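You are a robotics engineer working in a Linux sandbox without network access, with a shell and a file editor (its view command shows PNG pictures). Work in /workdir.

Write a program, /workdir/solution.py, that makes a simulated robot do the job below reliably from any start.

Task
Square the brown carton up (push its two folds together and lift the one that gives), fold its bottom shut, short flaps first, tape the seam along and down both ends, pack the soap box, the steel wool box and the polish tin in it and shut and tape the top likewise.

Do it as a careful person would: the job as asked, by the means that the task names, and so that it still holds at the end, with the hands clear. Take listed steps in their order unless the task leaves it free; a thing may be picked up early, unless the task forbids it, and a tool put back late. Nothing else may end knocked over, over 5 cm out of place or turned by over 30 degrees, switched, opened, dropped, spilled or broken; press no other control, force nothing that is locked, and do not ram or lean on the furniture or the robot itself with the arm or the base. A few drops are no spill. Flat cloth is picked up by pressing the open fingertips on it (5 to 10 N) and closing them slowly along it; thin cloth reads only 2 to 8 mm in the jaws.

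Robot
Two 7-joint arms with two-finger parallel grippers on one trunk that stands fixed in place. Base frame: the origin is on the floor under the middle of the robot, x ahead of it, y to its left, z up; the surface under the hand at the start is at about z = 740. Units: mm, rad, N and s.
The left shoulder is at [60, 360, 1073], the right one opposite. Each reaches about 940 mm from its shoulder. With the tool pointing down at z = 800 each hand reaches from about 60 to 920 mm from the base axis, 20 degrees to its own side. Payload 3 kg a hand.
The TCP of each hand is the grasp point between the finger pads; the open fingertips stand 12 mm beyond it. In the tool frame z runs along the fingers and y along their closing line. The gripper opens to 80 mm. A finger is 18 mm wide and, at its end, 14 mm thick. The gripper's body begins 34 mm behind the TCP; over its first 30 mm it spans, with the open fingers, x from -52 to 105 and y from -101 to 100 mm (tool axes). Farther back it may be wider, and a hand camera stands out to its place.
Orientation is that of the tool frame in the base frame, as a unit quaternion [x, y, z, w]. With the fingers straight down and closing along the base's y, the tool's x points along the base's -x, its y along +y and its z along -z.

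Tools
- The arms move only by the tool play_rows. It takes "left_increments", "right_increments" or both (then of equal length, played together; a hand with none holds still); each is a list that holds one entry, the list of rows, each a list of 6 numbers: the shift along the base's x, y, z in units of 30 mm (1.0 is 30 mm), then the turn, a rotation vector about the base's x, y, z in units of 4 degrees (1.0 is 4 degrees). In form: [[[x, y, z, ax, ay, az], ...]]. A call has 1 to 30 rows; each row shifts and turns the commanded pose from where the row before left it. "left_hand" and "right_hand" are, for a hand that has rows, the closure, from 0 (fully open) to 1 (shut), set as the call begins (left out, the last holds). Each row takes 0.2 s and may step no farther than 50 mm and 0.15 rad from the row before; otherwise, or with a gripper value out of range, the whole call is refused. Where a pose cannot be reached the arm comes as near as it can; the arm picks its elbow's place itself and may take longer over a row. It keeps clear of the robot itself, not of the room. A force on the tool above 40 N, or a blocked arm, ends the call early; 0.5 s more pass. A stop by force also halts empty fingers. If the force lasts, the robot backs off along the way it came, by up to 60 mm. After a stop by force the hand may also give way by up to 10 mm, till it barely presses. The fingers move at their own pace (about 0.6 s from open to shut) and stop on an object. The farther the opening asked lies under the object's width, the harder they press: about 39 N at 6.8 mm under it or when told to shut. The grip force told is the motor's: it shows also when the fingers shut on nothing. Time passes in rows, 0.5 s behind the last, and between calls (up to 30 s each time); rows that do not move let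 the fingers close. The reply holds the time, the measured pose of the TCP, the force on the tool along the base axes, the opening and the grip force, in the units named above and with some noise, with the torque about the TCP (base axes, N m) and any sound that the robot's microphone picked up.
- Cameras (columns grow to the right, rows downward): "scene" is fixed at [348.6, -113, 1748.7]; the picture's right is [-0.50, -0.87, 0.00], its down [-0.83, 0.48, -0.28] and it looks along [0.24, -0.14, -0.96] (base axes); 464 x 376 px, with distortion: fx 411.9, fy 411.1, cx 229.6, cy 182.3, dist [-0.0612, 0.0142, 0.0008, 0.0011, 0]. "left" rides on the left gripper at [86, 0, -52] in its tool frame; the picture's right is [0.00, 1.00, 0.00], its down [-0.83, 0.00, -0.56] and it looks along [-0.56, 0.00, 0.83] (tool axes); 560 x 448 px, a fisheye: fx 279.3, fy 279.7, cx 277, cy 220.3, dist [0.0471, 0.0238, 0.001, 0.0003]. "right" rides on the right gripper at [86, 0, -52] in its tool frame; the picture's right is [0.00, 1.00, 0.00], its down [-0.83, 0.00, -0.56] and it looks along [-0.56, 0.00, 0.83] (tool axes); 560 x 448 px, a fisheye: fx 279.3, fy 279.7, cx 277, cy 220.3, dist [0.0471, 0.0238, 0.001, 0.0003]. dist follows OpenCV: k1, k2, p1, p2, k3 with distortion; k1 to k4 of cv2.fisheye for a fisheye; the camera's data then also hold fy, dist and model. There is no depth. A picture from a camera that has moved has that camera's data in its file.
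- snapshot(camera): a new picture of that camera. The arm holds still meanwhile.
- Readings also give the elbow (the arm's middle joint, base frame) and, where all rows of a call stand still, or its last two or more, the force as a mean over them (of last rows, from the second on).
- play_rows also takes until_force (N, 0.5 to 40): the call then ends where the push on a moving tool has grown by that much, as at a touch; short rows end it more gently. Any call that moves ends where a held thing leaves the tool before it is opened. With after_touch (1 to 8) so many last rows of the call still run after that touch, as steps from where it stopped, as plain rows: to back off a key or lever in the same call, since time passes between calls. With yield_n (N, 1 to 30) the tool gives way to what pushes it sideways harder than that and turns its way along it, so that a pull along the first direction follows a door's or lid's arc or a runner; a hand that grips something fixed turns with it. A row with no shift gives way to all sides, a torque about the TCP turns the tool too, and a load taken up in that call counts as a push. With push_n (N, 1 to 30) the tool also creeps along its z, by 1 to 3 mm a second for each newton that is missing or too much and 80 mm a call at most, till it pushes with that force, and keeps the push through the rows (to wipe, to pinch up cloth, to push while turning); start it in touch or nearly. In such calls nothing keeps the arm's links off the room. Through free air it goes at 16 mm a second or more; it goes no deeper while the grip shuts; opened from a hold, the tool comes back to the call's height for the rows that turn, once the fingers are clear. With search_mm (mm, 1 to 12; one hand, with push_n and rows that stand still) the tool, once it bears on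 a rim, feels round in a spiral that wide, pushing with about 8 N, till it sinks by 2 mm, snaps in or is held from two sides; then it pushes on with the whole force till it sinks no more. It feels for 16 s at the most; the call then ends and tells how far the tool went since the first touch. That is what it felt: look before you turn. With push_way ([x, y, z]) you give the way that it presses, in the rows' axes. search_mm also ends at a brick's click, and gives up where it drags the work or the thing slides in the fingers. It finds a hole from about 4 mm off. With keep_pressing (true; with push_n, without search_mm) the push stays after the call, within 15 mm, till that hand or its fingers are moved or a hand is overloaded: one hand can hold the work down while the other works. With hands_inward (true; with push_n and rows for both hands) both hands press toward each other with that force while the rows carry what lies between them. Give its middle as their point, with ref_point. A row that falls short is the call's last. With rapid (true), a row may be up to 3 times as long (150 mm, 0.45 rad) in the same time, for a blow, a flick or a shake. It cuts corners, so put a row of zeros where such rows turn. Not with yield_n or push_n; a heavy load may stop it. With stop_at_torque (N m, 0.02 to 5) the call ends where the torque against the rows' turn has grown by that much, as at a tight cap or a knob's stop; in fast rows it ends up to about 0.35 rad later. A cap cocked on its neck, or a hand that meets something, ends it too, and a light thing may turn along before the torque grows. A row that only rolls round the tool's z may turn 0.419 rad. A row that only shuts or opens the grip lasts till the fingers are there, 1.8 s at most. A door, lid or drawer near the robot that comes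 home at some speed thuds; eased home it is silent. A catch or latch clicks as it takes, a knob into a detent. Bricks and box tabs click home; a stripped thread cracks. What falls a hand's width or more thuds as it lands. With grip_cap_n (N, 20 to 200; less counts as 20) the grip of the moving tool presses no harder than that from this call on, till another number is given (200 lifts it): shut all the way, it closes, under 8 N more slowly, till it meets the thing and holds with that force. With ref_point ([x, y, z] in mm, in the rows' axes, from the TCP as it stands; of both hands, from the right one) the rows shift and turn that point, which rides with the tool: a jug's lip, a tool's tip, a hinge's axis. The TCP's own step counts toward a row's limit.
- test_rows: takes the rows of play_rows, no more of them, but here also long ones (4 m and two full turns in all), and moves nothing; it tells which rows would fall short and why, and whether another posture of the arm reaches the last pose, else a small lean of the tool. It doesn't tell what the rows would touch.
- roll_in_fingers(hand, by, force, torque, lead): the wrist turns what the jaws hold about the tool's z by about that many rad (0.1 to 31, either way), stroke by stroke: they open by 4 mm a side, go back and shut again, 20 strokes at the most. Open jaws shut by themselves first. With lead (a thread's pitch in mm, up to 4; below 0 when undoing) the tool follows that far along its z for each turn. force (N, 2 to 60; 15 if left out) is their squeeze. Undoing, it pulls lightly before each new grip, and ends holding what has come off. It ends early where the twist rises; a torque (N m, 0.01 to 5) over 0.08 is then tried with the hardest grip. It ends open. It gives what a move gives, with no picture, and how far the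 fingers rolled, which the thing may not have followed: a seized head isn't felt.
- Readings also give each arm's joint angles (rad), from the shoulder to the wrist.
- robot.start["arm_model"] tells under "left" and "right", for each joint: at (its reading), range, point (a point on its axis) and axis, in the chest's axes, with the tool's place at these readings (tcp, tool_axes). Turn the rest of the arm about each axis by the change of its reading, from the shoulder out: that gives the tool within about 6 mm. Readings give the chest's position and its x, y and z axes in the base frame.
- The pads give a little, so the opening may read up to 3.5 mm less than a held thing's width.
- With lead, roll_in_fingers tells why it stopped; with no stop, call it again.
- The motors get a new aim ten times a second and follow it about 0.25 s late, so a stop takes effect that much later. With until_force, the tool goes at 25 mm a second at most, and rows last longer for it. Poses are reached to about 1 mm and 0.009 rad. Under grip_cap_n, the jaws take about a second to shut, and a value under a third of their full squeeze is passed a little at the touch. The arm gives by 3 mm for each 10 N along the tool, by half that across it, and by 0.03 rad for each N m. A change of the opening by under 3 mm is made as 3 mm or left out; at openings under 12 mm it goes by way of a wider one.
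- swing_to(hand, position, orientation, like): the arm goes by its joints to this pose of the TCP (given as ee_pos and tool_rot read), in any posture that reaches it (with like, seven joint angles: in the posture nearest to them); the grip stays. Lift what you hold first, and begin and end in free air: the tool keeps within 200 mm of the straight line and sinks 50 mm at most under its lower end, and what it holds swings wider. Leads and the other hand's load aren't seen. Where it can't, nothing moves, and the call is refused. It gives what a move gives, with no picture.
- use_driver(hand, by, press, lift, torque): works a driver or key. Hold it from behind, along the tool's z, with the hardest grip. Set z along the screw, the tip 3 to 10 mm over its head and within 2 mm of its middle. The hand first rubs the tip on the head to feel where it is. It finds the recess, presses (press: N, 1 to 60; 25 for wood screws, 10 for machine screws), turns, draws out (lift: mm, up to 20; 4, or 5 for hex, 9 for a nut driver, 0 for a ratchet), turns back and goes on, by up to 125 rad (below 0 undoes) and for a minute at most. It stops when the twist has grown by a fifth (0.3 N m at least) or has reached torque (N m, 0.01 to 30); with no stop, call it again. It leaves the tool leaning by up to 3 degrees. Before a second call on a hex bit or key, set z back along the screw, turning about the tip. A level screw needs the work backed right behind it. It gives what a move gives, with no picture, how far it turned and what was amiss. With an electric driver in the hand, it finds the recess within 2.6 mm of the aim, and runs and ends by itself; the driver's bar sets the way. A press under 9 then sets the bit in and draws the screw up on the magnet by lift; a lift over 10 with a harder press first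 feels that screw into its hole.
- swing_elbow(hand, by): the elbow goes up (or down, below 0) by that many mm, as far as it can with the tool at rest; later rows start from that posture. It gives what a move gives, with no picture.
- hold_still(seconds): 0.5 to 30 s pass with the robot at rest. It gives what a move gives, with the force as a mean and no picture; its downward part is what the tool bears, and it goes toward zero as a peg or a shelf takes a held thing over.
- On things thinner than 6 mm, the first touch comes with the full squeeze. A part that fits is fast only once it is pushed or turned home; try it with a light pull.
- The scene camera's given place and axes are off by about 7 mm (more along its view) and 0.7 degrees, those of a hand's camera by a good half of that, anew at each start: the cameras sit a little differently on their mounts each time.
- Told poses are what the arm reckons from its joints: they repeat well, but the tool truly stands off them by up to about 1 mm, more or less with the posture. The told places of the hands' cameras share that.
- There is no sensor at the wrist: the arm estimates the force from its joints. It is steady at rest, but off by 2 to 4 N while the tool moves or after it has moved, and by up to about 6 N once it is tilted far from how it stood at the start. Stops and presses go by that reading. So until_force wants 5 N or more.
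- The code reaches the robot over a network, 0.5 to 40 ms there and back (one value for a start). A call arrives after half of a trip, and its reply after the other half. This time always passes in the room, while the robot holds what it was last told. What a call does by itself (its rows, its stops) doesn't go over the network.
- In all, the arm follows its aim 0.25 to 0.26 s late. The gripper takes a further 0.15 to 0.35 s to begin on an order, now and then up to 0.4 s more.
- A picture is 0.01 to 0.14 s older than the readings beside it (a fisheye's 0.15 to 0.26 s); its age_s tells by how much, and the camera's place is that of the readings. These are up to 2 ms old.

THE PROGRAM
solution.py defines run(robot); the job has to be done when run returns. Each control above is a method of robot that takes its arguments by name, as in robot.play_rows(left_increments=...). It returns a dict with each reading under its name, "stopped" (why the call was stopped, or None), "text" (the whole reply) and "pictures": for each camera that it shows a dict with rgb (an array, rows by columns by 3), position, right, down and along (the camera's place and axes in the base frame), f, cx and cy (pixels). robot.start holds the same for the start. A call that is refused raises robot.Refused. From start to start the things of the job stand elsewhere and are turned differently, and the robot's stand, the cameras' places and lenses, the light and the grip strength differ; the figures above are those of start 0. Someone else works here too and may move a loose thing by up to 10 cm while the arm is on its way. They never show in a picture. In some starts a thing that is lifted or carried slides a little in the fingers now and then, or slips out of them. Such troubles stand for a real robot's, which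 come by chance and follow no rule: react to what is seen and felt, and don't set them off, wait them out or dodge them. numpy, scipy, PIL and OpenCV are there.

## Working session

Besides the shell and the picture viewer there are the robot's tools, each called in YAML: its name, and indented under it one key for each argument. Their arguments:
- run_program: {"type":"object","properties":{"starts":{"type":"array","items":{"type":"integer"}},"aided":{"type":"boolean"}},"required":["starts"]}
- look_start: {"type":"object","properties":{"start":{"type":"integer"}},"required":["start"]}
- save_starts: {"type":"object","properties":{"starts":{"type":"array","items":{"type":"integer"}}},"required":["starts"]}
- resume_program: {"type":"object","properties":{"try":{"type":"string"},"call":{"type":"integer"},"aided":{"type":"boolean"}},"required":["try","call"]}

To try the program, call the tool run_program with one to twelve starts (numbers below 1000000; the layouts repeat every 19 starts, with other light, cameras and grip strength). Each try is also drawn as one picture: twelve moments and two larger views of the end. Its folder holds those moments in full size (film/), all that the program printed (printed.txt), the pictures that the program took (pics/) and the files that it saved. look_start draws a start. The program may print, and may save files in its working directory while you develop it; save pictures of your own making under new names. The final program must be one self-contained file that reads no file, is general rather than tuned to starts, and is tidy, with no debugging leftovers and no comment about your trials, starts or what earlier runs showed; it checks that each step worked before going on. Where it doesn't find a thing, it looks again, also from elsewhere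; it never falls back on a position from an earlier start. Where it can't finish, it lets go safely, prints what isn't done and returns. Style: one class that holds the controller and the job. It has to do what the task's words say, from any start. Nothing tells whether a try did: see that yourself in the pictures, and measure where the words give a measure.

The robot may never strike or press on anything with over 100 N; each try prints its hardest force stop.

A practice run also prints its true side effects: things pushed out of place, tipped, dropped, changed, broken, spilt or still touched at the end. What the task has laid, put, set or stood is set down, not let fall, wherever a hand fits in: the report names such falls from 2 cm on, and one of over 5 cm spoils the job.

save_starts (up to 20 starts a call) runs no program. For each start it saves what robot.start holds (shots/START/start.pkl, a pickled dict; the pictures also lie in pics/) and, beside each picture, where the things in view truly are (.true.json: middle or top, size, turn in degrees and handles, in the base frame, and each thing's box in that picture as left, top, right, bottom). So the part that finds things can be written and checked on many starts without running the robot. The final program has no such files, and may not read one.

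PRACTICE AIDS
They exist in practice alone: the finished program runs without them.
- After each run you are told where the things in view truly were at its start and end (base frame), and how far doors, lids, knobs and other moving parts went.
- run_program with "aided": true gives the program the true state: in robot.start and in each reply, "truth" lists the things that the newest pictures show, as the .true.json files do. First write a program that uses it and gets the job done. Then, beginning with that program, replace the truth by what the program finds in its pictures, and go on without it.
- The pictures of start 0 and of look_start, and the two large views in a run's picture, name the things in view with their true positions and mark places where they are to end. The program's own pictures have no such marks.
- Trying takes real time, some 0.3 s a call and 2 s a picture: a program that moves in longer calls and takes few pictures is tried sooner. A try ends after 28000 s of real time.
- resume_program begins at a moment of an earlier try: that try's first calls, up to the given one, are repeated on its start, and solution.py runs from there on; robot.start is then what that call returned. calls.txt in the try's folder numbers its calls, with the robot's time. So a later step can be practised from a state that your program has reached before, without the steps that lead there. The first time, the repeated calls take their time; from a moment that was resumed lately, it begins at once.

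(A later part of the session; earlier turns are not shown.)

View /workdir/v/a.png

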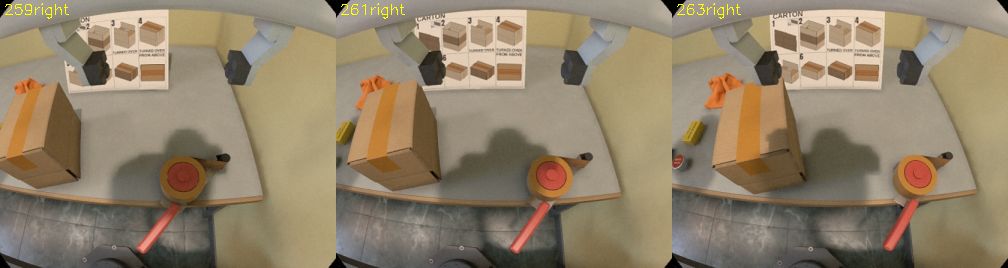

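```bash
cd /workdir && cat parts && cat mk.sh rs && cat dev/a_head.py dev/b_motion.py
```

```text
a_head b_motion c_see d_job
#!/bin/bash
cd /workdir; rm -f solution.py; for f in "$@"; do cat dev/$f.py >> solution.py; done; python3 -m py_compile solution.py
#!/bin/bash
# rs RUN FIRST LAST  -> solution.py that resumes
cd /workdir; sed -i "s/^RESUME = .*/RESUME = dict(resume=$( [ "$1" = - ] && echo None || echo \'$1\' ), first=$2, last=$3)/" dev/z_run.py; ./mk.sh $(cat parts) y_dev z_run
"""Sets up a flat carton, tapes its bottom, packs three goods in it and tapes its top.

Lengths are in mm and angles in degrees. A pose is a pair (position, rotation matrix) in the base
frame. On the carton, `along` is the way of its long walls and `across` points to the left of that.
"""
import itertools
from collections import namedtuple
from contextlib import suppress

import cv2
import numpy as np
from scipy.optimize import least_squares, minimize
from scipy.spatial.transform import Rotation


def unit(v):
    return np.asarray(v, float) / np.linalg.norm(v)


def sin(deg):
    return np.sin(np.radians(deg))


def cos(deg):
    return np.cos(np.radians(deg))


def wrap(deg, period=360.0):
    return (deg + period / 2) % period - period / 2


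def heading(deg):
    return np.array([cos(deg), sin(deg), 0.0])


def bearing(v):
    return np.degrees(np.arctan2(v[..., 1], v[..., 0]))


def turn(axis, deg):
    return Rotation.from_rotvec(unit(axis) * np.radians(deg)).as_matrix()


def ring(radius, height=0.0):
    return np.array([radius * heading(deg) + height * Z for deg in range(0, 360, 10)])


def corners(half, height):
    return np.array(list(itertools.product((-1, 1), repeat=3))) * half + height * Z


def area(points):
    return cv2.contourArea(cv2.convexHull(points[:, :2].astype(np.float32)))


def crossing(lines):
    """The point nearest to all these lines, each given by two of its points."""
    squares = [np.eye(3) - np.outer(unit(b - a), unit(b - a)) for a, b in lines]
    return np.linalg.solve(sum(squares), sum(square @ a for square, (a, _) in zip(squares, lines)))


def lattice(xs, ys, z):
    return np.stack(np.meshgrid(xs, ys, [z], indexing='ij'), -1)[:, :, 0].astype(float)


def tool(z, x):
    """The tool's rotation with the fingers along z and the camera on the side of x."""
    z = unit(z)
    x = unit(x - z * np.dot(x, z))
    return np.column_stack([x, np.cross(z, x), z])


def placed(point, rot, offset=(0, 0, 0)):
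    """The pose that brings the fingertips' middle, or the tool's point at `offset` from it, to `point`."""
    return point - rot @ (TIP * Z + offset), rot


def shifted(pose, by):
    return pose[0] + by, pose[1]


X, Y, Z = np.eye(3)
TABLE = 740.0
TRIES = 4

# The robot: the side of each hand, how far the fingertips stand beyond the TCP, the arms' best
# posture, and the place and turn of the carton at which both arms get all round it.
HANDS = {'left': 1, 'right': -1}
TIP = 12.0
DOWN = tool(-Z, -X)
ELBOW_UP = [0.55, -0.3, 0.0, 2.45, 0.0, 0.97, -0.2]
HANDY_SPOT, HANDY_YAW = np.array([512.0, 10.0, TABLE]), 15.0
LEAN = 25.0

# The carton: half its inner length and width, its board, the heights of its walls and flaps.
HALF_L, HALF_W, BOARD = 110.0, 75.0, 3.5
LONG_WALL, SHORT_WALL, FLAP = 101.0, 94.0, 76.0
HALF_TUBE = LONG_WALL / 2 + FLAP
STANCES = {'lying': turn(X, 90), 'bottom up': np.eye(3), 'on end': turn(Y, 90), 'upright': np.eye(3)}

# Its walls are `skew` off square; `flaps` are the bends of the far, near, left and right flap in work.
Carton = namedtuple('Carton', 'centre yaw stance skew flaps')
FLAT, OPEN, SHUT = 88.0, (0, 0, 0, 0), (90, 90, 90, 90)
SET = 0.585  # the share of a bend that a flap keeps

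# The tape gun lying on its side, from under the middle of its roll; x runs from handle to nose.
GUN_PARTS = 'tape roll', 'gun handle'
GUN_HANDLE = np.array([-126.5, -24.0, 29.0])
GUN_GRIP = np.array([-72.5, -24.5, 29.0])
GUN_NOSE = np.array([114.0, -24.5, 0.0])
ROLLER_IN_HAND = DOWN.T @ ([103.5, -58.0, 28.0] - GUN_GRIP)
HANDLE, ROLLER, TAIL_TO_ROLL = 22.0, 12.0, 190.0
GUN_READY = 20, 45, 76, -140  # where it is turned upright beside the carton: along, up, slope, across

GOODS = {'soap box': (90.0, 50.0, 34.0), 'steel wool box': (100.0, 52.0, 40.0), 'polish tin': (56.0, 56.0, 32.0)}

# Colours as seen against the table: hue, its tolerance, least and greatest saturation.
BROWN, BROWN_OR_TAPE, RED_OR_TAPE = (-53, 14, 0.24, 0.55), (-56, 18, 0.2, 1.1), (-33, 41, 0.2, 3)
YELLOW, BLUE, RED, GREY = (-82, 10, 0.6, 3), (132, 30, 0.3, 3), (-9, 17, 0.5, 3), (0, 181, -1, 0.14)

# What is found by its colour: the colour, and points that span the part which has it.
LOOKS = {
    'flat carton': (BROWN, corners((HALF_L + HALF_W, HALF_TUBE, 5), 6)),
    'soap box': (YELLOW, corners((45, 25, 17), 17)),
    'steel wool box': (BLUE, corners((50, 26, 20), 20)),
    'polish tin': (RED, ring(25, 32)),
    'tape roll': (RED, ring(38, 53)),
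    'gun handle': (RED, corners((65, 9, 12), 29)),
}

BORDER = np.array([(1, 0, 1), (0, 0, 1), (-1, 0, 1), (-1, 0, 0), (-1, 0, -1), (0, 0, -1), (1, 0, -1), (1, 0, 0)])
ACROSS = np.arange(-14, 15)
FAIR_MATCH, CLEAR_MATCH = 1.2, 1.45


class Trouble(Exception):
    """A step did not work."""


class Packer:
    """The controller and the job."""

    def __init__(self, robot):
        self.robot = robot
        self.readings = dict(robot.start)
        self.aim = {hand: self.pose(hand) for hand in HANDS}
        self.mounts = {camera: np.zeros(6) for camera in (*HANDS, 'scene')}
        self.spot = self.flat_spot = HANDY_SPOT
        self.edge = self.carton = self.gun_home = None
        self.places = {}
        self.aside = {}
        self.held = {}

    # ---------------------------------------------------------------- moving

    def pose(self, hand):
        return (np.array(self.readings[hand + '_ee_pos'], float),
                Rotation.from_quat(self.readings[hand + '_tool_rot']).as_matrix())

    def width(self, hand):
        return self.readings[hand + '_width']

    def call(self, control, aim, **arguments):
        """Runs a control that should bring the hands to `aim`."""
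        try:
            self.readings.update(control(**arguments))
        except self.robot.Refused as refusal:
            raise Trouble(refusal) from None
        if self.readings['stopped'] or 'out of reach' in self.readings['text']:
            self.aim = {hand: self.pose(hand) for hand in HANDS}
            raise Trouble(self.readings['stopped'] or 'a pose was out of reach')
        self.aim.update(aim)

    def play(self, path, grip=None, guard=None):
        """Plays one station a row. Both hands always get rows, so that a resting one keeps its push."""
        for first in range(0, len(path), 30):
            stations = [self.aim, *path[first:first + 30]]
            arguments = {hand + '_hand': float(np.clip(1 - width / 80, 0, 1)) for hand, width in (grip or {}).items()}
            if guard:
                arguments['until_force'] = guard
            for hand in HANDS:
                poses = [station[hand] for station in stations]
                arguments[hand + '_increments'] = [[
                    np.r_[(p1 - p0) / 30, Rotation.from_matrix(r1 @ r0.T).as_rotvec(degrees=True) / 4].tolist()
                    for (p0, r0), (p1, r1) in zip(poses, poses[1:])]]
            self.call(self.robot.play_rows, stations[-1], **arguments)

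    def move(self, *stations, step=45, twist=8.0, rest=1, grip=None, guard=None):
        """Goes through stations ({hand: pose}) at `step` mm and `twist` degrees a row at most.

        `grip` gives new openings. With `guard` it goes slowly, and a touch of that many N is a Trouble.
        """
        path, now = [], dict(self.aim)
        for station in stations:
            legs = {hand: (p - now[hand][0], Rotation.from_matrix(r @ now[hand][1].T).as_rotvec())
                    for hand, (p, r) in {**now, **station}.items()}
            rows = int(max(max(np.linalg.norm(d) / step, np.degrees(np.linalg.norm(w)) / twist)
                           for d, w in legs.values())) + 1
            path += [{hand: (now[hand][0] + d * t, Rotation.from_rotvec(w * t).as_matrix() @ now[hand][1])
                      for hand, (d, w) in legs.items()} for t in np.arange(1, rows + 1) / rows]
            now.update(station)
        self.play(path + [now] * rest, grip, guard)

    def by(self, **shifts):
        """The station that lies at these shifts from the hands' present aims."""
        return {hand: shifted(self.aim[hand], shift) for hand, shift in shifts.items()}

    def grip(self, hand, width):
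        self.move(rest=5, grip={hand: width})

    def wait(self, seconds):
        self.move(rest=5 * seconds)

    def settle(self, hand):
        """Brings the arm back to its elbow-up posture, from which it drifts while it works."""
        position, rot = self.aim[hand]
        self.call(self.robot.swing_to, {}, hand=hand, position=position.tolist(),
                  orientation=Rotation.from_matrix(rot).as_quat().tolist(), like=ELBOW_UP)

    def lookout(self, hand, height, aside=140, inward=40, ahead=-85):
        """A pose from which this hand's camera looks down on the work from the robot's side."""
        return self.spot + [ahead, aside * HANDS[hand], height], turn(Z, -inward * HANDS[hand]) @ DOWN

    def stand_by(self, height, hands=HANDS, **view):
        self.move({hand: self.lookout(hand, height, **view) for hand in hands}, grip={hand: 80 for hand in hands})
        for hand in hands:
            self.settle(hand)
```

```bash
cd /workdir && cat dev/c_see.py
```

```text
    # ---------------------------------------------------------------- pictures

    def look(self, *cameras):
        """Takes pictures, by default with both hands."""
        return [self.develop(camera, self.robot.snapshot(camera=camera)['pictures'][camera])
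                for camera in cameras or HANDS]

    def develop(self, camera, picture):
        """Adds the tint (log red/green, log blue/green, log brightness, less the table's) and the hands as boxes."""
        logs = np.log(cv2.GaussianBlur(np.asarray(picture['rgb'], np.float32), (0, 0), 0.8) + 12)
        tint = np.dstack([logs[..., 0] - logs[..., 1], logs[..., 2] - logs[..., 1], logs.mean(2)])
        pixels = tint[:300:4, 40:-40:4].reshape(-1, 3)
        pixels = pixels[pixels[:, 2] > np.percentile(pixels[:, 2], 80) - 0.7]
        table = np.array([0.02, -0.08, 0.0])
        for reach in (0.22, 0.14, 0.08, 0.06):
            alike = np.linalg.norm(pixels[:, :2] - table[:2], axis=1) < reach
            if alike.sum() > 50:
                table = np.median(pixels[alike], 0)
        hands = []
        for hand in HANDS:
            p, rot = self.pose(hand)
            finger = self.width(hand) / 2 + 16
            for centre, half in (((0, 0, -70), (33, 105, 38)), ((0, 0, -200), (52, 52, 92)),
                                 ((0, finger, -11), (13, 19, 26)), ((0, -finger, -11), (13, 19, 26))):
                hands.append((p + rot @ centre, rot, np.array(half)))
        return {**picture, 'camera': camera, 'tint': (tint - table).astype(np.float32), 'hands': hands}

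    def eye(self, picture, mounts=None):
        """The camera's pose, corrected for how it sits on its mount."""
        mount = (mounts or self.mounts)[picture['camera']]
        axes = np.column_stack([picture['right'], picture['down'], picture['along']])
        return picture['position'] + axes @ mount[:3], axes @ cv2.Rodrigues(np.radians(mount[3:]))[0]

    def project(self, picture, points, mounts=None):
        position, axes = self.eye(picture, mounts)
        x, y, z = np.moveaxis((points - position) @ axes, -1, 0)
        k = picture['dist']
        if picture['model'] == 'fisheye':
            radius = np.hypot(x, y) + 1e-9
            angle = np.arctan2(radius, z)
            scale = angle * np.polyval([*k[3::-1], 1], np.minimum(angle, 1.3) ** 2) / radius
        else:
            z = np.maximum(z, 1)
            scale = np.polyval([k[1], k[0], 1], np.minimum((x * x + y * y) / z ** 2, 1)) / z
        return np.stack([picture['f'] * scale * x + picture['cx'], picture['fy'] * scale * y + picture['cy']], -1)

    def visible(self, picture, points, boxes=()):
        """Tells which points lie in the picture with no hand and no box (centre, axes, half size) before them."""
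        position = self.eye(picture)[0]
        size = np.array(picture['tint'].shape[1::-1])
        off = self.project(picture, points) - size / 2
        seen = (np.abs(off) < size / 2 - 4).all(-1) & (np.linalg.norm(off, axis=-1) < 0.56 * size[0])
        short = 1 - 0.5 / np.linalg.norm(points - position, axis=-1)
        for centre, axes, half in [*boxes, *picture['hands']]:
            start, way = (position - centre) @ axes, (points - position) @ axes + 1e-9
            cuts = np.array([(-half - start) / way, (half - start) / way])
            enters, leaves = cuts.min(0).max(-1), cuts.max(0).min(-1)
            seen &= (enters > leaves) | (enters > short) | (leaves < 0)
        return seen

    @staticmethod
    def sample(picture, pixels):
        return cv2.remap(picture['tint'], pixels.astype(np.float32), None, cv2.INTER_LINEAR)

    def tint_at(self, picture, points):
        return self.sample(picture, self.project(picture, points))

    @staticmethod
    def coloured(tint, colour):
        hue, tolerance, least, most = colour
        saturation = np.hypot(tint[..., 0], tint[..., 1])
        return (np.abs(wrap(bearing(tint) - hue)) < tolerance) & (saturation > least) & (saturation < most)

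    # ---------------------------------------------------------------- finding things

    def patches(self, picture, plane, colour, least_width, paler=1):
        """The outlines of a colour's patches, as they seem to lie in a level plane."""
        cell = plane[1, 0, 0] - plane[0, 0, 0]
        mask = self.coloured(self.tint_at(picture, plane) * paler, colour).astype(np.uint8)
        for operation, width in ((cv2.MORPH_CLOSE, 9), (cv2.MORPH_OPEN, least_width)):
            mask = cv2.morphologyEx(mask, operation, cv2.getStructuringElement(cv2.MORPH_ELLIPSE, (int(width / cell) | 1,) * 2))
        return [plane[patch[:, 0, 1], patch[:, 0, 0]] for patch in cv2.findContours(mask, cv2.RETR_EXTERNAL, cv2.CHAIN_APPROX_SIMPLE)[0]]

    def sight(self, name, pictures, around=(600, 0, TABLE), reach=(400, 800)):
        """Fits a thing's outline to each patch of its colour. Returns the best (place, yaw), if one fits."""
        colour, shape = LOOKS[name]
        cell = max(reach) / 260
        top = around[2] + shape[:, 2].max()
        plane = lattice(*[np.arange(mid - half, mid + half, cell) for mid, half in zip(around, reach)], top)
        ways = ring(1).T
        size = area(shape) ** 0.5
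        best, least = None, 3 + size / 20 + np.ptp(shape[:, 2]) / 10
        for picture, paler in itertools.product(pictures, (1, 0.72)):
            position = self.eye(picture)[0]

            def misfit(guess, extent):
                rays = shape @ turn(Z, guess[2]).T + [*guess[:2], around[2]] - position
                return ((position + rays * (top - position[2]) / rays[:, 2:]) @ ways).max(0) - extent

            for patch in self.patches(picture, plane, colour, size / 10, paler):
                if not 0.6 < area(patch) ** 0.5 / size < 2:
                    continue
                seen = (patch @ ways).max(0)
                middle = 2 * (ways * seen).mean(1)[:2]
                guesses = [[*middle - 2 * (ways * misfit([*middle, yaw], seen)).mean(1)[:2], yaw] for yaw in range(0, 180, 15)]
                fit = least_squares(misfit, min(guesses, key=lambda guess: np.abs(misfit(guess, seen)).sum()),
                                    loss='soft_l1', args=[seen])
                if np.abs(fit.fun).mean() < least:
                    best, least = (np.array([*fit.x[:2], around[2]]), fit.x[2]), np.abs(fit.fun).mean()
        return best

    def find(self, name, hand):
        """Looks for a thing where it was last seen, then over the whole table from other places."""
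        found = name in self.places and self.sight(name, self.look(hand), self.places[name][0], (300, 300))
        for aside, inward, ahead in ((270, 0, -60), (300, -35, -20), (250, 35, -60), (280, 0, 50)):
            if not found:
                self.move(self.by(**{hand: (TABLE + 350 - self.aim[hand][0][2]) * Z}),
                          {hand: self.lookout(hand, 350, aside, inward, ahead)})
                found = self.sight(name, self.look(hand, 'scene'))
        if not found:
            self.places.pop(name, None)
            raise Trouble(f'the {name} is nowhere to be seen')
        self.places[name] = found

    def find_fallen(self, name):
        """Finds a good that fell. It may rest on something: it lies at the height at which two views agree."""
        self.find(name, 'left')
        place, pictures = self.places[name][0], []
        for side in (-70, 70):
            self.move({'left': (place + [-10, side, 240], DOWN)})
            pictures += self.look('left')
        pairs = [[self.sight(name, [picture], place + rise * Z, (200, 200)) for picture in pictures] for rise in range(0, 45, 7)]
        self.places[name] = min(filter(all, pairs), key=lambda pair: np.linalg.norm(pair[0][0] - pair[1][0]),
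                                default=[self.places[name]])[0]

    def sight_gun(self, pictures):
        """Finds the tape gun however it rests. Returns the tail end of its handle and the way from there to its nose."""
        plane = lattice(np.arange(50, 1100, 2), np.arange(-900, 450, 2), TABLE)
        eyes, sticks = [], []
        for picture in pictures:
            for patch in sorted(self.patches(picture, plane, RED, 12), key=area, reverse=True):
                middle, sides, angle = cv2.minAreaRect(patch[:, :2].astype(np.float32))
                if max(sides) > max(90, 1.7 * min(sides)):
                    way = heading(angle + 90 * np.argmax(sides))
                    way = -way if sticks and way @ (sticks[0][1] - sticks[0][0]) < 0 else way
                    sticks.append([[*middle, TABLE] + end * (max(sides) / 2 - 3) * way for end in (-1, 1)])
                    eyes.append(self.eye(picture)[0])
                    break
        ends = [crossing(list(zip(eyes, seen))) for seen in zip(*sticks)] if len(sticks) > 1 else np.zeros((2, 3))
        if not 80 < np.linalg.norm(ends[1] - ends[0]) < 160:
            raise Trouble('the tape gun is nowhere to be seen')

        def roll_shows(tail, way):
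            points = np.array([tail + TAIL_TO_ROLL * way + ring(radius) for radius in range(10, 80, 10)])
            return sum((self.coloured(self.tint_at(picture, points), RED_OR_TAPE) & (points[..., 0] > self.edge)
                        & self.visible(picture, points, self.boards(self.carton._replace(flaps=SHUT)))).sum() for picture in pictures)

        return max(((a, unit(b - a)) for a, b in (ends, ends[::-1])), key=lambda gun: roll_shows(*gun))

    def survey(self):
        """Finds the things and the table's free part, and chooses where to work and where the goods wait."""
        self.stand_by(350, aside=170, inward=0, ahead=-60)
        pictures = self.look()
        self.move({'left': self.lookout('left', 350, 380, 0, -40), 'right': self.lookout('right', 350, 310, 0, -40)})
        pictures += self.look(*HANDS, 'scene')
        self.places = {name: found for name in LOOKS if (found := self.sight(name, pictures))}
        for name in ('tape roll', 'gun handle', *GOODS):
            if name not in self.places:
                self.find(name, 'left' if name in GOODS else 'right')

        cells = lattice(np.arange(250, 850, 4), np.arange(-150, 750, 4), TABLE)
        seen, taken = np.zeros((2, *cells.shape[:2]), bool)
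        for picture in pictures[0], pictures[2]:
            tint, visible = self.tint_at(picture, cells), self.visible(picture, cells)
            seen |= visible
            taken |= visible & ~(self.coloured(cv2.blur(tint, (3, 3)), GREY) & (tint[..., 2] > -0.9))
        count, labels = cv2.connectedComponents((seen & ~taken).astype(np.uint8), connectivity=4)
        if count < 2:
            raise Trouble('the table is not to be seen')
        free = labels == np.bincount(labels[labels > 0]).argmax()
        self.edge = np.percentile(cells[free.argmax(0), 0, 0][free.any(0)], 20)
        self.spot = np.maximum(HANDY_SPOT, (self.edge + HALF_L) * X)
        self.flat_spot = np.maximum(self.spot - HALF_W * Y, [self.edge + HALF_TUBE + 28, self.places['tape roll'][0][1] + 375, 0])

        room = cv2.distanceTransform(np.pad(free, 1).astype(np.uint8), cv2.DIST_L2, 5)[1:-1, 1:-1] * 4
        spots = cells[(room > 68) & (cells[..., 0] > 435) & (cells[..., 1] > self.flat_spot[1] + 415)]
        chosen = []
        for _ in GOODS:
            if not len(spots):
                raise Trouble('there is no room to put the goods aside')
            chosen.append(spots[np.argmin(spots @ [0.3, 1, 0])])
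            spots = spots[np.linalg.norm(spots - chosen[-1], axis=1) > 120]
        self.aside = min((dict(zip(GOODS, order)) for order in itertools.permutations(chosen)),
                         key=lambda aside: sum(np.square(aside[name] - self.places[name][0]).sum() for name in GOODS))

    # ---------------------------------------------------------------- measuring the carton

    @staticmethod
    def boards(carton):
        """The carton as boxes: the wall, the flap in work and the other flap of each side."""
        parts = []
        for k, angle in enumerate(carton.flaps):
            middle, out, half, height = ((HALF_L * X, heading(-carton.skew), HALF_W, SHORT_WALL) if k < 2 else
                                         (HALF_W * heading(90 - carton.skew), Y, HALF_L, LONG_WALL))
            middle, out = (-1) ** k * (middle + out * BOARD / 2), (-1) ** k * out
            hinge = np.array([-out[1], out[0], 0])
            parts.append((middle, [hinge, out, Z], (half, BOARD / 2, height / 2)))
            for up, bend in ((Z, angle), (-Z, 90 if carton.stance == 'upright' else 0)):
                way, normal = up * cos(bend) - out * sin(bend), up * sin(bend) + out * cos(bend)
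                parts.append((middle + (up * height + way * FLAP) / 2, [hinge, normal, way], (half - 3, BOARD / 2, FLAP / 2)))
        frame = turn(Z, carton.yaw) @ STANCES[carton.stance]
        boxes = [(frame @ centre, frame @ np.transpose(axes), np.array(half)) for centre, axes, half in parts]
        lowest = min(centre[2] - np.abs(axes[2]) @ half for centre, axes, half in boxes)
        return [(carton.centre + centre - lowest * Z, axes, half) for centre, axes, half in boxes]

    def silhouettes(self, pictures, carton):
        """Draws the carton as each picture would show it, at half size."""
        outlines = np.array([centre + BORDER * half @ axes.T for centre, axes, half in self.boards(carton)])
        masks = np.zeros((len(pictures), *pictures[0]['tint'][::2, ::2, 0].shape), np.uint8)
        for picture, mask in zip(pictures, masks):
            for outline in (self.project(picture, outlines) * 8).astype(np.int32):
                cv2.fillPoly(mask, [outline], 1, shift=4)
        return masks

    def edges(self, pictures, models, only=range(12)):
        """Follows the visible edges of the first model (carton, cameras' mounts).

        Returns for points on them how strong an edge the pictures show at ACROSS pixels from there,
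        and by how many pixels that way the same points lie in the other models.
        """
        boxes = self.boards(models[0][0])
        board, local = [], []
        for k, (axis, other), side, face in itertools.product(only, ((X, Z), (Z, X)), (-1, 1), (-Y, Y)):
            half = boxes[k][2]
            for place in np.linspace(-1, 1, int(half @ axis / 5))[1:-1]:
                point = (place * axis + side * other) * half
                board.append(k)
                local.append([point + face * half, point + face * half + axis, point + 6 * side * other])

        def points(boards):
            centres, axes = (np.array([box[i] for box in boards])[board] for i in (0, 1))
            return centres + np.einsum('nij,nkj->kni', axes, local)

        here, onward, beyond = points(boxes)
        others = [(points(self.boards(carton))[0], mounts) for carton, mounts in models]
        joined = np.any([(np.abs((beyond - centre) @ axes) < half).all(1) for centre, axes, half in boxes], 0)
        strengths, shifts = [np.zeros((1, len(ACROSS)))], [np.zeros((1, len(models)))]
        for picture in pictures:
            seen = self.visible(picture, here, boxes) & ~joined
            if seen.any():
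                pixels, further = self.project(picture, np.array([here[seen], onward[seen]]), models[0][1])
                normal = (further - pixels)[:, ::-1] * [1, -1] / np.linalg.norm(further - pixels, axis=1)[:, None]
                before, after = (self.sample(picture, pixels[:, None] + (ACROSS[:, None] + d) * normal[:, None])
                                 for d in (-0.7, 0.7))
                contrast = np.square((after - before) * [20, 20, 10]).sum(2)
                strengths.append(contrast / (contrast + 1))
                shifts.append(np.transpose([((self.project(picture, there[seen], mounts) - pixels) * normal).sum(1)
                                            for there, mounts in others]))
        return np.vstack(strengths), np.vstack(shifts)[:, 1:]

    def fit(self, pictures, model, guess, spread):
        """Finds the numbers with which the model's edges lie on the pictures'. `spread` is how unsure each guess is."""
        numbers = np.array(guess, float)
        prior = np.diag(3 / np.square(spread))
        for widths in ((5, 3), (2, 1.5)):
            strength, shift = self.edges(pictures, [model(numbers + nudge) for nudge in [0, *np.eye(len(guess)) / 10]])
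            slope, change = shift * 10, np.zeros(len(guess))
            for width in np.repeat(widths, 25):
                weight = strength * np.exp(-0.5 * ((ACROSS - (slope @ change)[:, None]) / width) ** 2)
                change = np.linalg.solve((slope.T * weight.sum(1)) @ slope + prior,
                                         slope.T @ (weight @ ACROSS) + prior @ (guess - numbers))
            numbers += change
        return numbers

    def support(self, pictures, carton, only=range(12)):
        """How clearly the pictures show these boards' edges."""
        strength, _ = self.edges(pictures, [(carton, None)], only)
        return (strength[:, np.abs(ACROSS) < 2].mean(1) - strength.mean(1)).sum() / (len(strength) + 20)

    def measure(self, pictures, expected):
        """Fits the carton's silhouette, each open flap and then all edges. Returns it and how well it matches."""
        card = np.array([self.coloured(picture['tint'][::2, ::2], BROWN_OR_TAPE) for picture in pictures]) - 0.5
        loose = (2, 3, 0, 1) if expected.stance != 'lying' and min(expected.flaps) < 89 else ()

        def shaped(x, y, yaw, skew, *flaps):
            return Carton(np.array([x, y, TABLE]), expected.yaw + wrap(yaw - expected.yaw, 180), expected.stance, skew, flaps)

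        def mismatch(place):
            return -card[self.silhouettes(pictures, shaped(*place, *expected.flaps)) > 0].sum()

        def refined(place):
            numbers = np.r_[place, expected.flaps]
            for flaps in ((), loose, loose):
                for k in flaps:
                    numbers[4 + k] = max(range(-66, 106, 3), key=lambda angle: 0.03 * (abs(angle - expected.flaps[k]) < 8)
                                         + self.support(pictures, shaped(*numbers[:4 + k], angle, *numbers[5 + k:]), [3 * k + 1]))
                numbers = self.fit(pictures, lambda tried: (shaped(*tried), None), numbers, [6, 6, 3, 3] + [6 if flaps else 0.05] * 4)
            carton = shaped(*numbers)
            masks = self.silhouettes(pictures, carton)
            around = np.array([cv2.dilate(mask, np.ones((13, 13))) - mask for mask in masks])
            return carton, ((card * masks).sum() / (masks.sum() + 1) - (card * around).sum() / (around.sum() + 1)
                            + 2 * self.support(pictures, carton))

        simplex = np.vstack([np.zeros(4), np.diag([40, 40, 15, -8])]) + [*expected.centre[:2], expected.yaw, expected.skew]
        found = refined(simplex[0])
        for twist in (0, -45, 35):
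            if found[1] < CLEAR_MATCH:
                search = minimize(mismatch, simplex[0], method='Nelder-Mead',
                                  options={'initial_simplex': simplex + [0, 0, twist, 0], 'xatol': 0.7, 'fatol': 20})
                found = max(found, refined(search.x), key=lambda fitted: fitted[1])
        return found

    def locate(self, **changes):
        """Checks that the carton has changed in these ways, and measures it."""
        expected = self.carton._replace(**changes)
        carton, match = self.measure(self.look(), expected)
        if match < FAIR_MATCH:
            self.stand_by(400, aside=240, inward=30)
            carton, match = self.measure(self.look(), expected)
        if match < FAIR_MATCH:
            raise Trouble(f'the carton is not seen {expected.stance}')
        self.carton = carton

    def calibrate(self):
        """Learns how the cameras sit on the hands: however these turn, the flat carton must show in one place."""
        def model(numbers):
            carton = self.carton._replace(centre=np.r_[numbers[:2], TABLE], yaw=numbers[2], skew=numbers[3])
            return carton, {**self.mounts, 'left': numbers[4:10], 'right': numbers[10:]}

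        pictures = []
        for aside, inward, ahead in ((150, -15, -85), (150, 90, 0), (140, 40, -85)):
            self.move({hand: shifted(self.lookout(hand, 260, aside, inward, ahead), self.carton.centre - self.spot)
                       for hand in HANDS})
            pictures += self.look()
        guess = np.r_[self.carton.centre[:2], self.carton.yaw, FLAT, np.zeros(12)]
        self.carton, self.mounts = model(self.fit(pictures, model, guess, [8, 8, 3, 1] + [4, 4, 5, 0.4, 0.4, 0.4] * 2))
```

```bash
cd /workdir && sed -n 1,330p dev/d_job.py
```

```text
    @property
    def along(self):
        return heading(self.carton.yaw)

    @property
    def across(self):
        return heading(self.carton.yaw + 90)

    @property
    def rim(self):
        """The height of the creases of the long flaps in work."""
        return LONG_WALL + (BOARD / 2 if self.carton.stance == 'upright' else FLAP)

    def at(self, along, across, up):
        return self.carton.centre + along * self.along + across * self.across + up * Z

    def is_at(self, spot, yaw, tolerance):
        return np.linalg.norm(self.carton.centre - spot) < tolerance and abs(self.carton.yaw - yaw) < tolerance / 3

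    # ---------------------------------------------------------------- taking and setting down

    def take(self, hand, name, parts, grasp, width, hover):
        """Hovers till the thing's parts are seen where grasp() expects them, then grips and lifts it."""
        for _ in range(TRIES):
            self.move({hand: shifted(grasp(), 190 * Z)}, {hand: shifted(grasp(), hover)}, grip={hand: 80})
            for part in parts:
                self.find(part, hand)
            if np.linalg.norm(grasp()[0] + hover - self.aim[hand][0]) < 15:
                break
        else:
            raise Trouble(f'the {name} is not seen from close by')
        self.move({hand: shifted(grasp(), 65 * Z)}, grip={hand: width + 24}, step=30)
        self.move({hand: grasp()}, step=5, guard=10)
        self.clasp(hand, name, width)
        for part in parts:
            del self.places[part]

    def clasp(self, hand, name, width, opening=0):
        self.grip(hand, opening)
        if not 0.55 * width < self.width(hand) < width + 4:
            raise Trouble(f'the {name} is not in the fingers')
        self.held[hand] = name, self.aim[hand]

    def set_down(self, hand, *stations, slack=20):
        """Lowers what the hand holds through these stations, or till it stands on something, and lets go."""
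        with suppress(Trouble):
            self.move(*stations, step=5, guard=12)
        self.grip(hand, self.width(hand) + slack)
        del self.held[hand]
        self.move(self.by(**{hand: 40 * Z}), step=14, rest=0)

    def put_back(self, hand):
        """Sets what the hand holds down where it came from."""
        name, grasp = self.held[hand]
        low, high = self.gun_way(self.gun_home) if name == 'tape gun' else ([grasp], [shifted(grasp, up * Z) for up in (50, 220)])
        nearest = np.argmin([np.linalg.norm(position - self.aim[hand][0]) for position, _ in high])
        self.move(*[{hand: pose} for pose in high[nearest::-1]], step=25, twist=6)
        self.set_down(hand, *[{hand: pose} for pose in low[::-1]], slack=26)
        self.move(self.by(**{hand: 130 * Z - 30 * X}))
        if name == 'tape gun':
            position, rot = self.gun_home
            for part, offset in zip(GUN_PARTS, (0, GUN_HANDLE * [1, 1, 0])):
                self.places[part] = position + rot @ DOWN.T @ (offset - GUN_GRIP), 0

    def pick(self, name, lean=0):
        """Lifts a good with the left hand, whose fingers lean by `lean` toward the camera's side."""
        length, width, height = GOODS[name]

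        def grasp():
            centre, yaw = self.places[name]
            easy = 140 + wrap(bearing(self.aim['left'][1][:, 0]) - 140) / 10
            side = heading(140 if length == width else easy + wrap(yaw - easy, 180))
            off_middle = 10 if lean and length > width else 0
            return placed(centre + (height - 15) * Z + off_middle * side, tool(side * sin(lean) - Z * cos(lean), side))

        if name not in self.places:
            self.find_fallen(name)
        self.take('left', name, [name], grasp, width, 80 * Z)
        self.move(self.by(left=80 * Z), step=25, rest=0)

    def put_aside(self, name):
        self.pick(name)
        down = placed(self.aside[name] + (GOODS[name][2] - 14) * Z, DOWN)
        self.move({'left': shifted(down, 80 * Z)}, {'left': shifted(down, 50 * Z)})
        self.set_down('left', {'left': down})
        self.move(self.by(left=90 * Z))
        self.places[name] = self.aside[name], 0.0
        self.find(name, 'left')

    def in_the_way(self):
        """The goods that are not yet aside, the leftmost first, so that none is carried over another."""
        side = {name: self.places[name][0][1] if name in self.places else 0 for name in GOODS}
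        return sorted((name for name in GOODS if side[name] < self.aside[name][1] - 30), key=side.get, reverse=True)

    def clear_table(self):
        for name in self.in_the_way():
            self.attempt(self.put_aside, name)
        if self.in_the_way():
            raise Trouble('a good is still in the way')

    # ---------------------------------------------------------------- setting the carton up

    def slide_flat(self):
        """Presses on the flat carton with both hands and slides it to where there is room."""
        def press(up):
            return {'left': placed(self.at(-135, 0, 8 + up), tool(-Z, -self.along)),
                    'right': placed(self.at(115, 0, 12.5 + up), tool(-Z, self.along))}

        self.stand_by(350, aside=230, inward=10, ahead=-60)
        self.find('flat carton', 'right')
        centre, yaw = self.places['flat carton']
        self.carton = Carton(centre, wrap(yaw + 90, 180) - 90, 'lying', FLAT, OPEN)
        self.move(press(130), press(45), grip={'left': 70, 'right': 70})
        self.move(press(6), step=5, guard=10)
        self.move(press(-3), step=2)
        self.carton = self.carton._replace(centre=self.flat_spot, yaw=-90.0)
        self.move(press(-3), step=12, twist=2)
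        self.move(press(50), step=15, rest=0)
        self.stand_by(280)
        self.locate()
        if not self.is_at(self.flat_spot, -90, 20):
            raise Trouble('the flat carton did not slide along')
        self.calibrate()
        self.stand_by(280)

    def at_folds(self, angle, gap=0.0, up=0.0):
        """Both hands' fingertips against the folds of the lying carton, its short walls raised by `angle`."""
        angles, *columns = zip((12, -6, 0, 6, 0), (20, -6, 0, 4, 0), (30, -1, 0, 3, 0), (50, -1, 0, 3, 0), (60, 0, 0, 3, 1),
                               (90, 7.5, 30, 3, 1), (101, 16, 30, 3, 2), (112, 38, 30, 1, 3), (120, 38, 30, 0, 0.5))
        back, lean, push, down = (np.interp(angle, angles, column) for column in columns)
        middle = self.at(-HALF_W * sin(self.carton.skew), 0, up)
        left = middle - (HALF_L + back + gap) * self.along + (18 * sin(lean) + 2.2) * Z
        right = middle + (HALF_L + 2 * HALF_W * cos(angle) - push + gap) * self.along + (4 + 2 * HALF_W * sin(angle) - down) * Z
        return {'left': placed(left, tool(self.along * sin(lean) - Z * cos(lean), -self.along), -9 * X),
                'right': placed(right, tool(-self.along * sin(15) - Z * cos(15), self.along), -9 * X)}

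    def square_up(self):
        """Pushes the folds together, lifts the one that gives and bends the walls on, so that they keep square."""
        def right(*angles, gap=0.0, up=0.0):
            return [{'right': self.at_folds(angle, gap, up)['right']} for angle in angles]

        first = max(2, 90 - self.carton.skew)
        self.move(self.at_folds(first, 60, 190), self.at_folds(first, 16, 40), grip={'left': 45, 'right': 45})
        self.move(self.at_folds(first, 16, 4), step=5, guard=10)
        self.move(self.at_folds(first, 16), *[self.at_folds(first + more) for more in (0, 3, 6, 10)], step=2.5)
        self.move(*[self.at_folds(angle) for angle in range(20, 91, 10) if angle > first + 10], step=8)
        self.move(self.at_folds(101), self.at_folds(112), step=6)
        self.move(self.by(left=90 * Z - 120 * self.along), step=25, rest=0)
        self.move(*right(120, 128, 135), step=6)
        self.wait(12)
        self.move(*right(125, 115, 105, 95, gap=2, up=5), *right(90, gap=13, up=11), step=8, rest=0)
        self.move(self.by(left=120 * Z, right=50 * Z + 20 * self.along), step=30, rest=0)
        self.stand_by(330)
        self.locate(centre=self.at(-HALF_W * sin(self.carton.skew), 0, 0), skew=0.0)
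        if abs(self.carton.skew) > 7:
            raise Trouble('the carton is not square')

    def quarter_turn(self, inward, half, heights, hold=(0, 0), start=45, shift=np.zeros(3)):
        """Squeezes the carton between the two walls `half` from its middle and rolls its top away from the robot.

        The left hand pushes along `inward`. The middle is at `heights` before and after, the fingers touch
        at `hold` (away, up) from it, and the hands begin turned by `start`. It ends shifted by `shift`.
        """
        middle = self.at(0, 0, heights[0])
        way = turn(inward, start) @ -Z

        def squeeze(gap, part=0.0, up=0.0):
            station, rolled = {}, turn(inward, -90 * part)
            moved = self.at(0, 0, heights[0] * cos(90 * part) + heights[1] * sin(90 * part) + up) + shift * part
            for hand, side in HANDS.items():
                touch = middle + hold[0] * np.cross(Z, inward) + hold[1] * Z - side * inward * (half + gap)
                p, rot = placed(touch, tool(side * inward * cos(24) + way * sin(24), -way), 9 * X)
                station[hand] = moved + rolled @ (p - middle), rolled @ rot
            return station

        self.move(squeeze(55, up=170), squeeze(12), grip={'left': 64, 'right': 64}, step=25, rest=0)
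        self.move(squeeze(-3.5), step=4)
        self.move(*[squeeze(-3.5, part, 12) for part in np.linspace(0, 1, 16)], step=14, rest=0)
        self.move(squeeze(-3.5, 1, 1), step=4)
        self.move(squeeze(12, 1, 1), step=5, rest=0)
        self.move(squeeze(60, 1, 160), rest=0)
        self.stand_by(370)

    def stand_bottom_up(self):
        self.quarter_turn(self.along, HALF_L + BOARD, (HALF_W + BOARD, HALF_TUBE), (0, 8), 35, self.spot - self.carton.centre)
        self.locate(centre=self.spot, yaw=self.carton.yaw + 180, stance='bottom up')

    def bring_to_spot(self, offset=0):
        """Pinches the left long flap and carries the open carton, just over the table, to the work spot."""
        def pinch(out, up=0.0):
            way = Z * cos(self.carton.flaps[2]) - self.across * sin(self.carton.flaps[2])
            return {'left': (self.at(0, HALF_W + BOARD / 2, self.rim + up) + (FLAP - 18 + out) * way, tool(-way, self.along))}

        for _ in range(2):
            if self.is_at(self.spot + offset, HANDY_YAW, 15) or self.carton.flaps[2] > 60:
                return
            lift = 14 if self.carton.flaps[2] > -20 else 2
            self.move({**pinch(45, 20), 'right': self.lookout('right', 370, 310)}, pinch(45), grip={'left': 40})
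            self.move(pinch(0), step=5, guard=10)
            self.grip('left', 0)
            self.move(pinch(0, lift), step=7, rest=0)
            self.carton = self.carton._replace(centre=self.spot + offset, yaw=HANDY_YAW)
            self.move(pinch(0, lift), step=15, twist=5)
            self.move(pinch(0), step=5)
            self.grip('left', 40)
            self.move(pinch(70), step=25, rest=0)
            self.stand_by(self.rim + 193)
            self.locate()

    def turn_upright(self):
        end = HALF_L + BOARD
        if self.carton.stance == 'bottom up':
            self.quarter_turn(-self.across, HALF_W + BOARD, (HALF_TUBE, end))
            self.locate(stance='on end')
            self.spot = self.spot - 14 * X
        self.quarter_turn(-self.across, HALF_W + BOARD, (end, (LONG_WALL + BOARD) / 2), (-12, 0), 62, self.spot - self.carton.centre)
        self.locate(centre=self.spot, stance='upright', flaps=OPEN)

    # ---------------------------------------------------------------- the flaps

    def fold_short_flaps(self):
        """Bends both short flaps far into the carton and holds them, so that they spring back about level."""
        opening, lean, deepest = dict.fromkeys(HANDS, 80), dict.fromkeys(HANDS, 14), 147
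        if self.carton.stance == 'upright':
            opening['left'], lean['left'] = 54, 0  # so the hand takes less room behind the low carton
            deepest = 134  # the goods are in the way

        def press(angle, gap=0.0, up=0.0):
            station = {}
            radius = np.interp(angle, [0, 90], [58, 40])
            for hand, side in HANDS.items():
                inward, tilt = -side * self.along, np.interp(angle, [0, 40], [0, lean[hand]])
                rot = tool(inward * sin(tilt) - Z * cos(tilt), np.cross(inward, Z))
                spread = inward * cos(tilt) + Z * sin(tilt)
                way, outer = inward * sin(angle) + Z * cos(angle), Z * sin(angle) - inward * cos(angle)
                finger = max(0, -14 * spread @ outer, 20 - 0.35 * (angle + tilt))
                crease = self.at(side * (HALF_L + BOARD / 2), 0, self.rim - BOARD + up)
                station[hand] = placed(crease + radius * way + (BOARD / 2 + gap + finger) * outer - opening[hand] / 2 * spread, rot)
            return station

        self.bring_to_spot()
        first = min(*self.carton.flaps[:2], 40)
        self.move(press(first, 6, 40), grip=opening, step=35)
        self.move(press(first, 6), step=5, guard=10)
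        self.move(*[press(angle) for angle in np.linspace(first, deepest, 22)])
        self.wait(12)
        self.move(*[press(angle) for angle in np.linspace(deepest, 60, 9)], press(35, 5, 45), rest=0)
        self.stand_by(self.rim + 193)
        self.locate(flaps=(SET * deepest, SET * deepest, *self.carton.flaps[2:]))
        if min(self.carton.flaps[:2]) < SET * deepest - 5.5:
            raise Trouble('a short flap sprang back up')

    def on_long_flaps(self, angle, radius, gap, face, steep):
        """Both hands' fingertips on the long flaps' outer (face = 1) or inner (face = -1) sides."""
        station = {}
        for hand, side in HANDS.items():
            inward = -side * self.across
            rot = tool(inward * cos(steep) - Z * sin(steep), -inward)
            normal = face * (Z * sin(angle) - inward * cos(angle))
            touch = self.at(0, side * (HALF_W + BOARD / 2), self.rim) + radius * (inward * sin(angle) + Z * cos(angle))
            station[hand] = placed(touch + normal * (BOARD / 2 + gap + 9 * abs(rot[:, 0] @ normal)), rot)
        return station

    def spread_long_flaps(self):
        """Bends the long flaps outward, out of the way of the hand that packs."""
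        def press(angle, radius=58, gap=0):
            return self.on_long_flaps(angle, radius, gap, -1, 60)

        self.bring_to_spot()
        self.move(press(0, 130, 5), press(0, 95, 18), grip={'left': 60, 'right': 60})
        self.move(press(0, gap=18), step=5, guard=10)
        self.move(*[press(angle, 58 + angle / 8) for angle in np.linspace(0, -75, 13)], step=10)
        self.wait(5)
        self.move(press(-50, 55), press(-25, 60), press(-15, 130), step=25, rest=0)
        self.stand_by(self.rim + 193)
        self.locate(flaps=(0, 0, -41, -41))
        if max(self.carton.flaps[2:]) > -32:
            raise Trouble('a long flap sprang back up')

    def holding(self, along, across, skew, steep, press):
        """The open left hand pressing on the shut flaps, its fingers' line `skew` off the seam."""
        inward = heading(self.carton.yaw - 90 + skew)
        rot = tool(inward * cos(steep) - Z * sin(steep), -inward)
        return {'left': placed(self.at(along, across, self.rim + BOARD / 2 - press), rot, 9 * X)}

    def fold_long_flaps(self):
        """Folds both long flaps down and leaves the left hand holding them both."""
        def press(angles, gap=-1.0):
            return {hand: self.on_long_flaps(angle, np.interp(angle, [-50, 0, 90], [66, 60, 40]), gap, 1,
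                                             np.interp(angle, [0, 90], [55, 48]))[hand] for hand, angle in angles.items()}

        def fold(angles, goal):
            return [press({hand: angle + (goal - angle) * part for hand, angle in angles.items()}) for part in np.linspace(0, 1, 17)]

        def reach_and_fold(hands, goal):
            angles = {hand: min(angle, 60) - 3 for hand, angle in zip(HANDS, self.carton.flaps[2:]) if hand in hands}
            self.move(*[{hand: shifted(pose, HANDS[hand] * out * self.across + up * Z) for hand, pose in press(angles, 12).items()}
                        for out, up in ((20, 90), (20, 0), (0, 0))], step=25, rest=0)
            self.move(*fold(angles, goal), rest=0)

        self.bring_to_spot()
        if self.carton.stance == 'upright' and min(self.carton.flaps[2:]) < 20:
            # The short flaps still stand up a little and would jam the long ones: the right hand holds them down.
            level = placed(self.at(0, -40, self.rim - 2), tool(-Z, -self.across))
            self.move({'right': shifted(level, 110 * Z)}, {'right': shifted(level, 35 * Z)}, step=30)
            self.move({'right': level}, step=5, guard=10)
            reach_and_fold(['left'], 40)
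            self.move(self.by(right=120 * Z), step=25, rest=0)
            reach_and_fold(['right'], 40)
            self.move(*fold(dict.fromkeys(HANDS, 40), 80), rest=0)
        else:
            reach_and_fold(HANDS, 80)
        self.move(press({'left': 90}, -5), press({'right': 90}, -5), step=3)  # in turn, or their edges would butt
        self.wait(3)
        if max(self.pose(hand)[0][2] - self.aim[hand][0][2] for hand in HANDS) > 8:
            raise Trouble('a long flap did not go down')
        self.move(self.by(left=50 * Z + 10 * self.across), self.holding(-48, 6, 26, 60, -50), step=20, rest=0)
        self.move(self.holding(-48, 0, 26, 60, -8), step=8, rest=0)
        self.move(self.holding(-48, 0, 26, 60, 6), step=3)
        self.move(self.by(right=20 * Z), self.by(right=90 * Z - 80 * self.across), step=15, rest=0)

    # ---------------------------------------------------------------- taping

    def handle_in_fingers(self):
        return self.coloured(self.look('right')[0]['tint'], RED)

    def gun_at(self, along, up, slope, across=0):
        """The hand's pose that has the gun's roller there, `up` from the shut flaps, and its handle at `slope`."""
        return placed(self.at(along, across, self.rim + BOARD / 2 + up),
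                      tool(self.across, Z * sin(slope) - self.along * cos(slope)), ROLLER_IN_HAND - TIP * Z)
```

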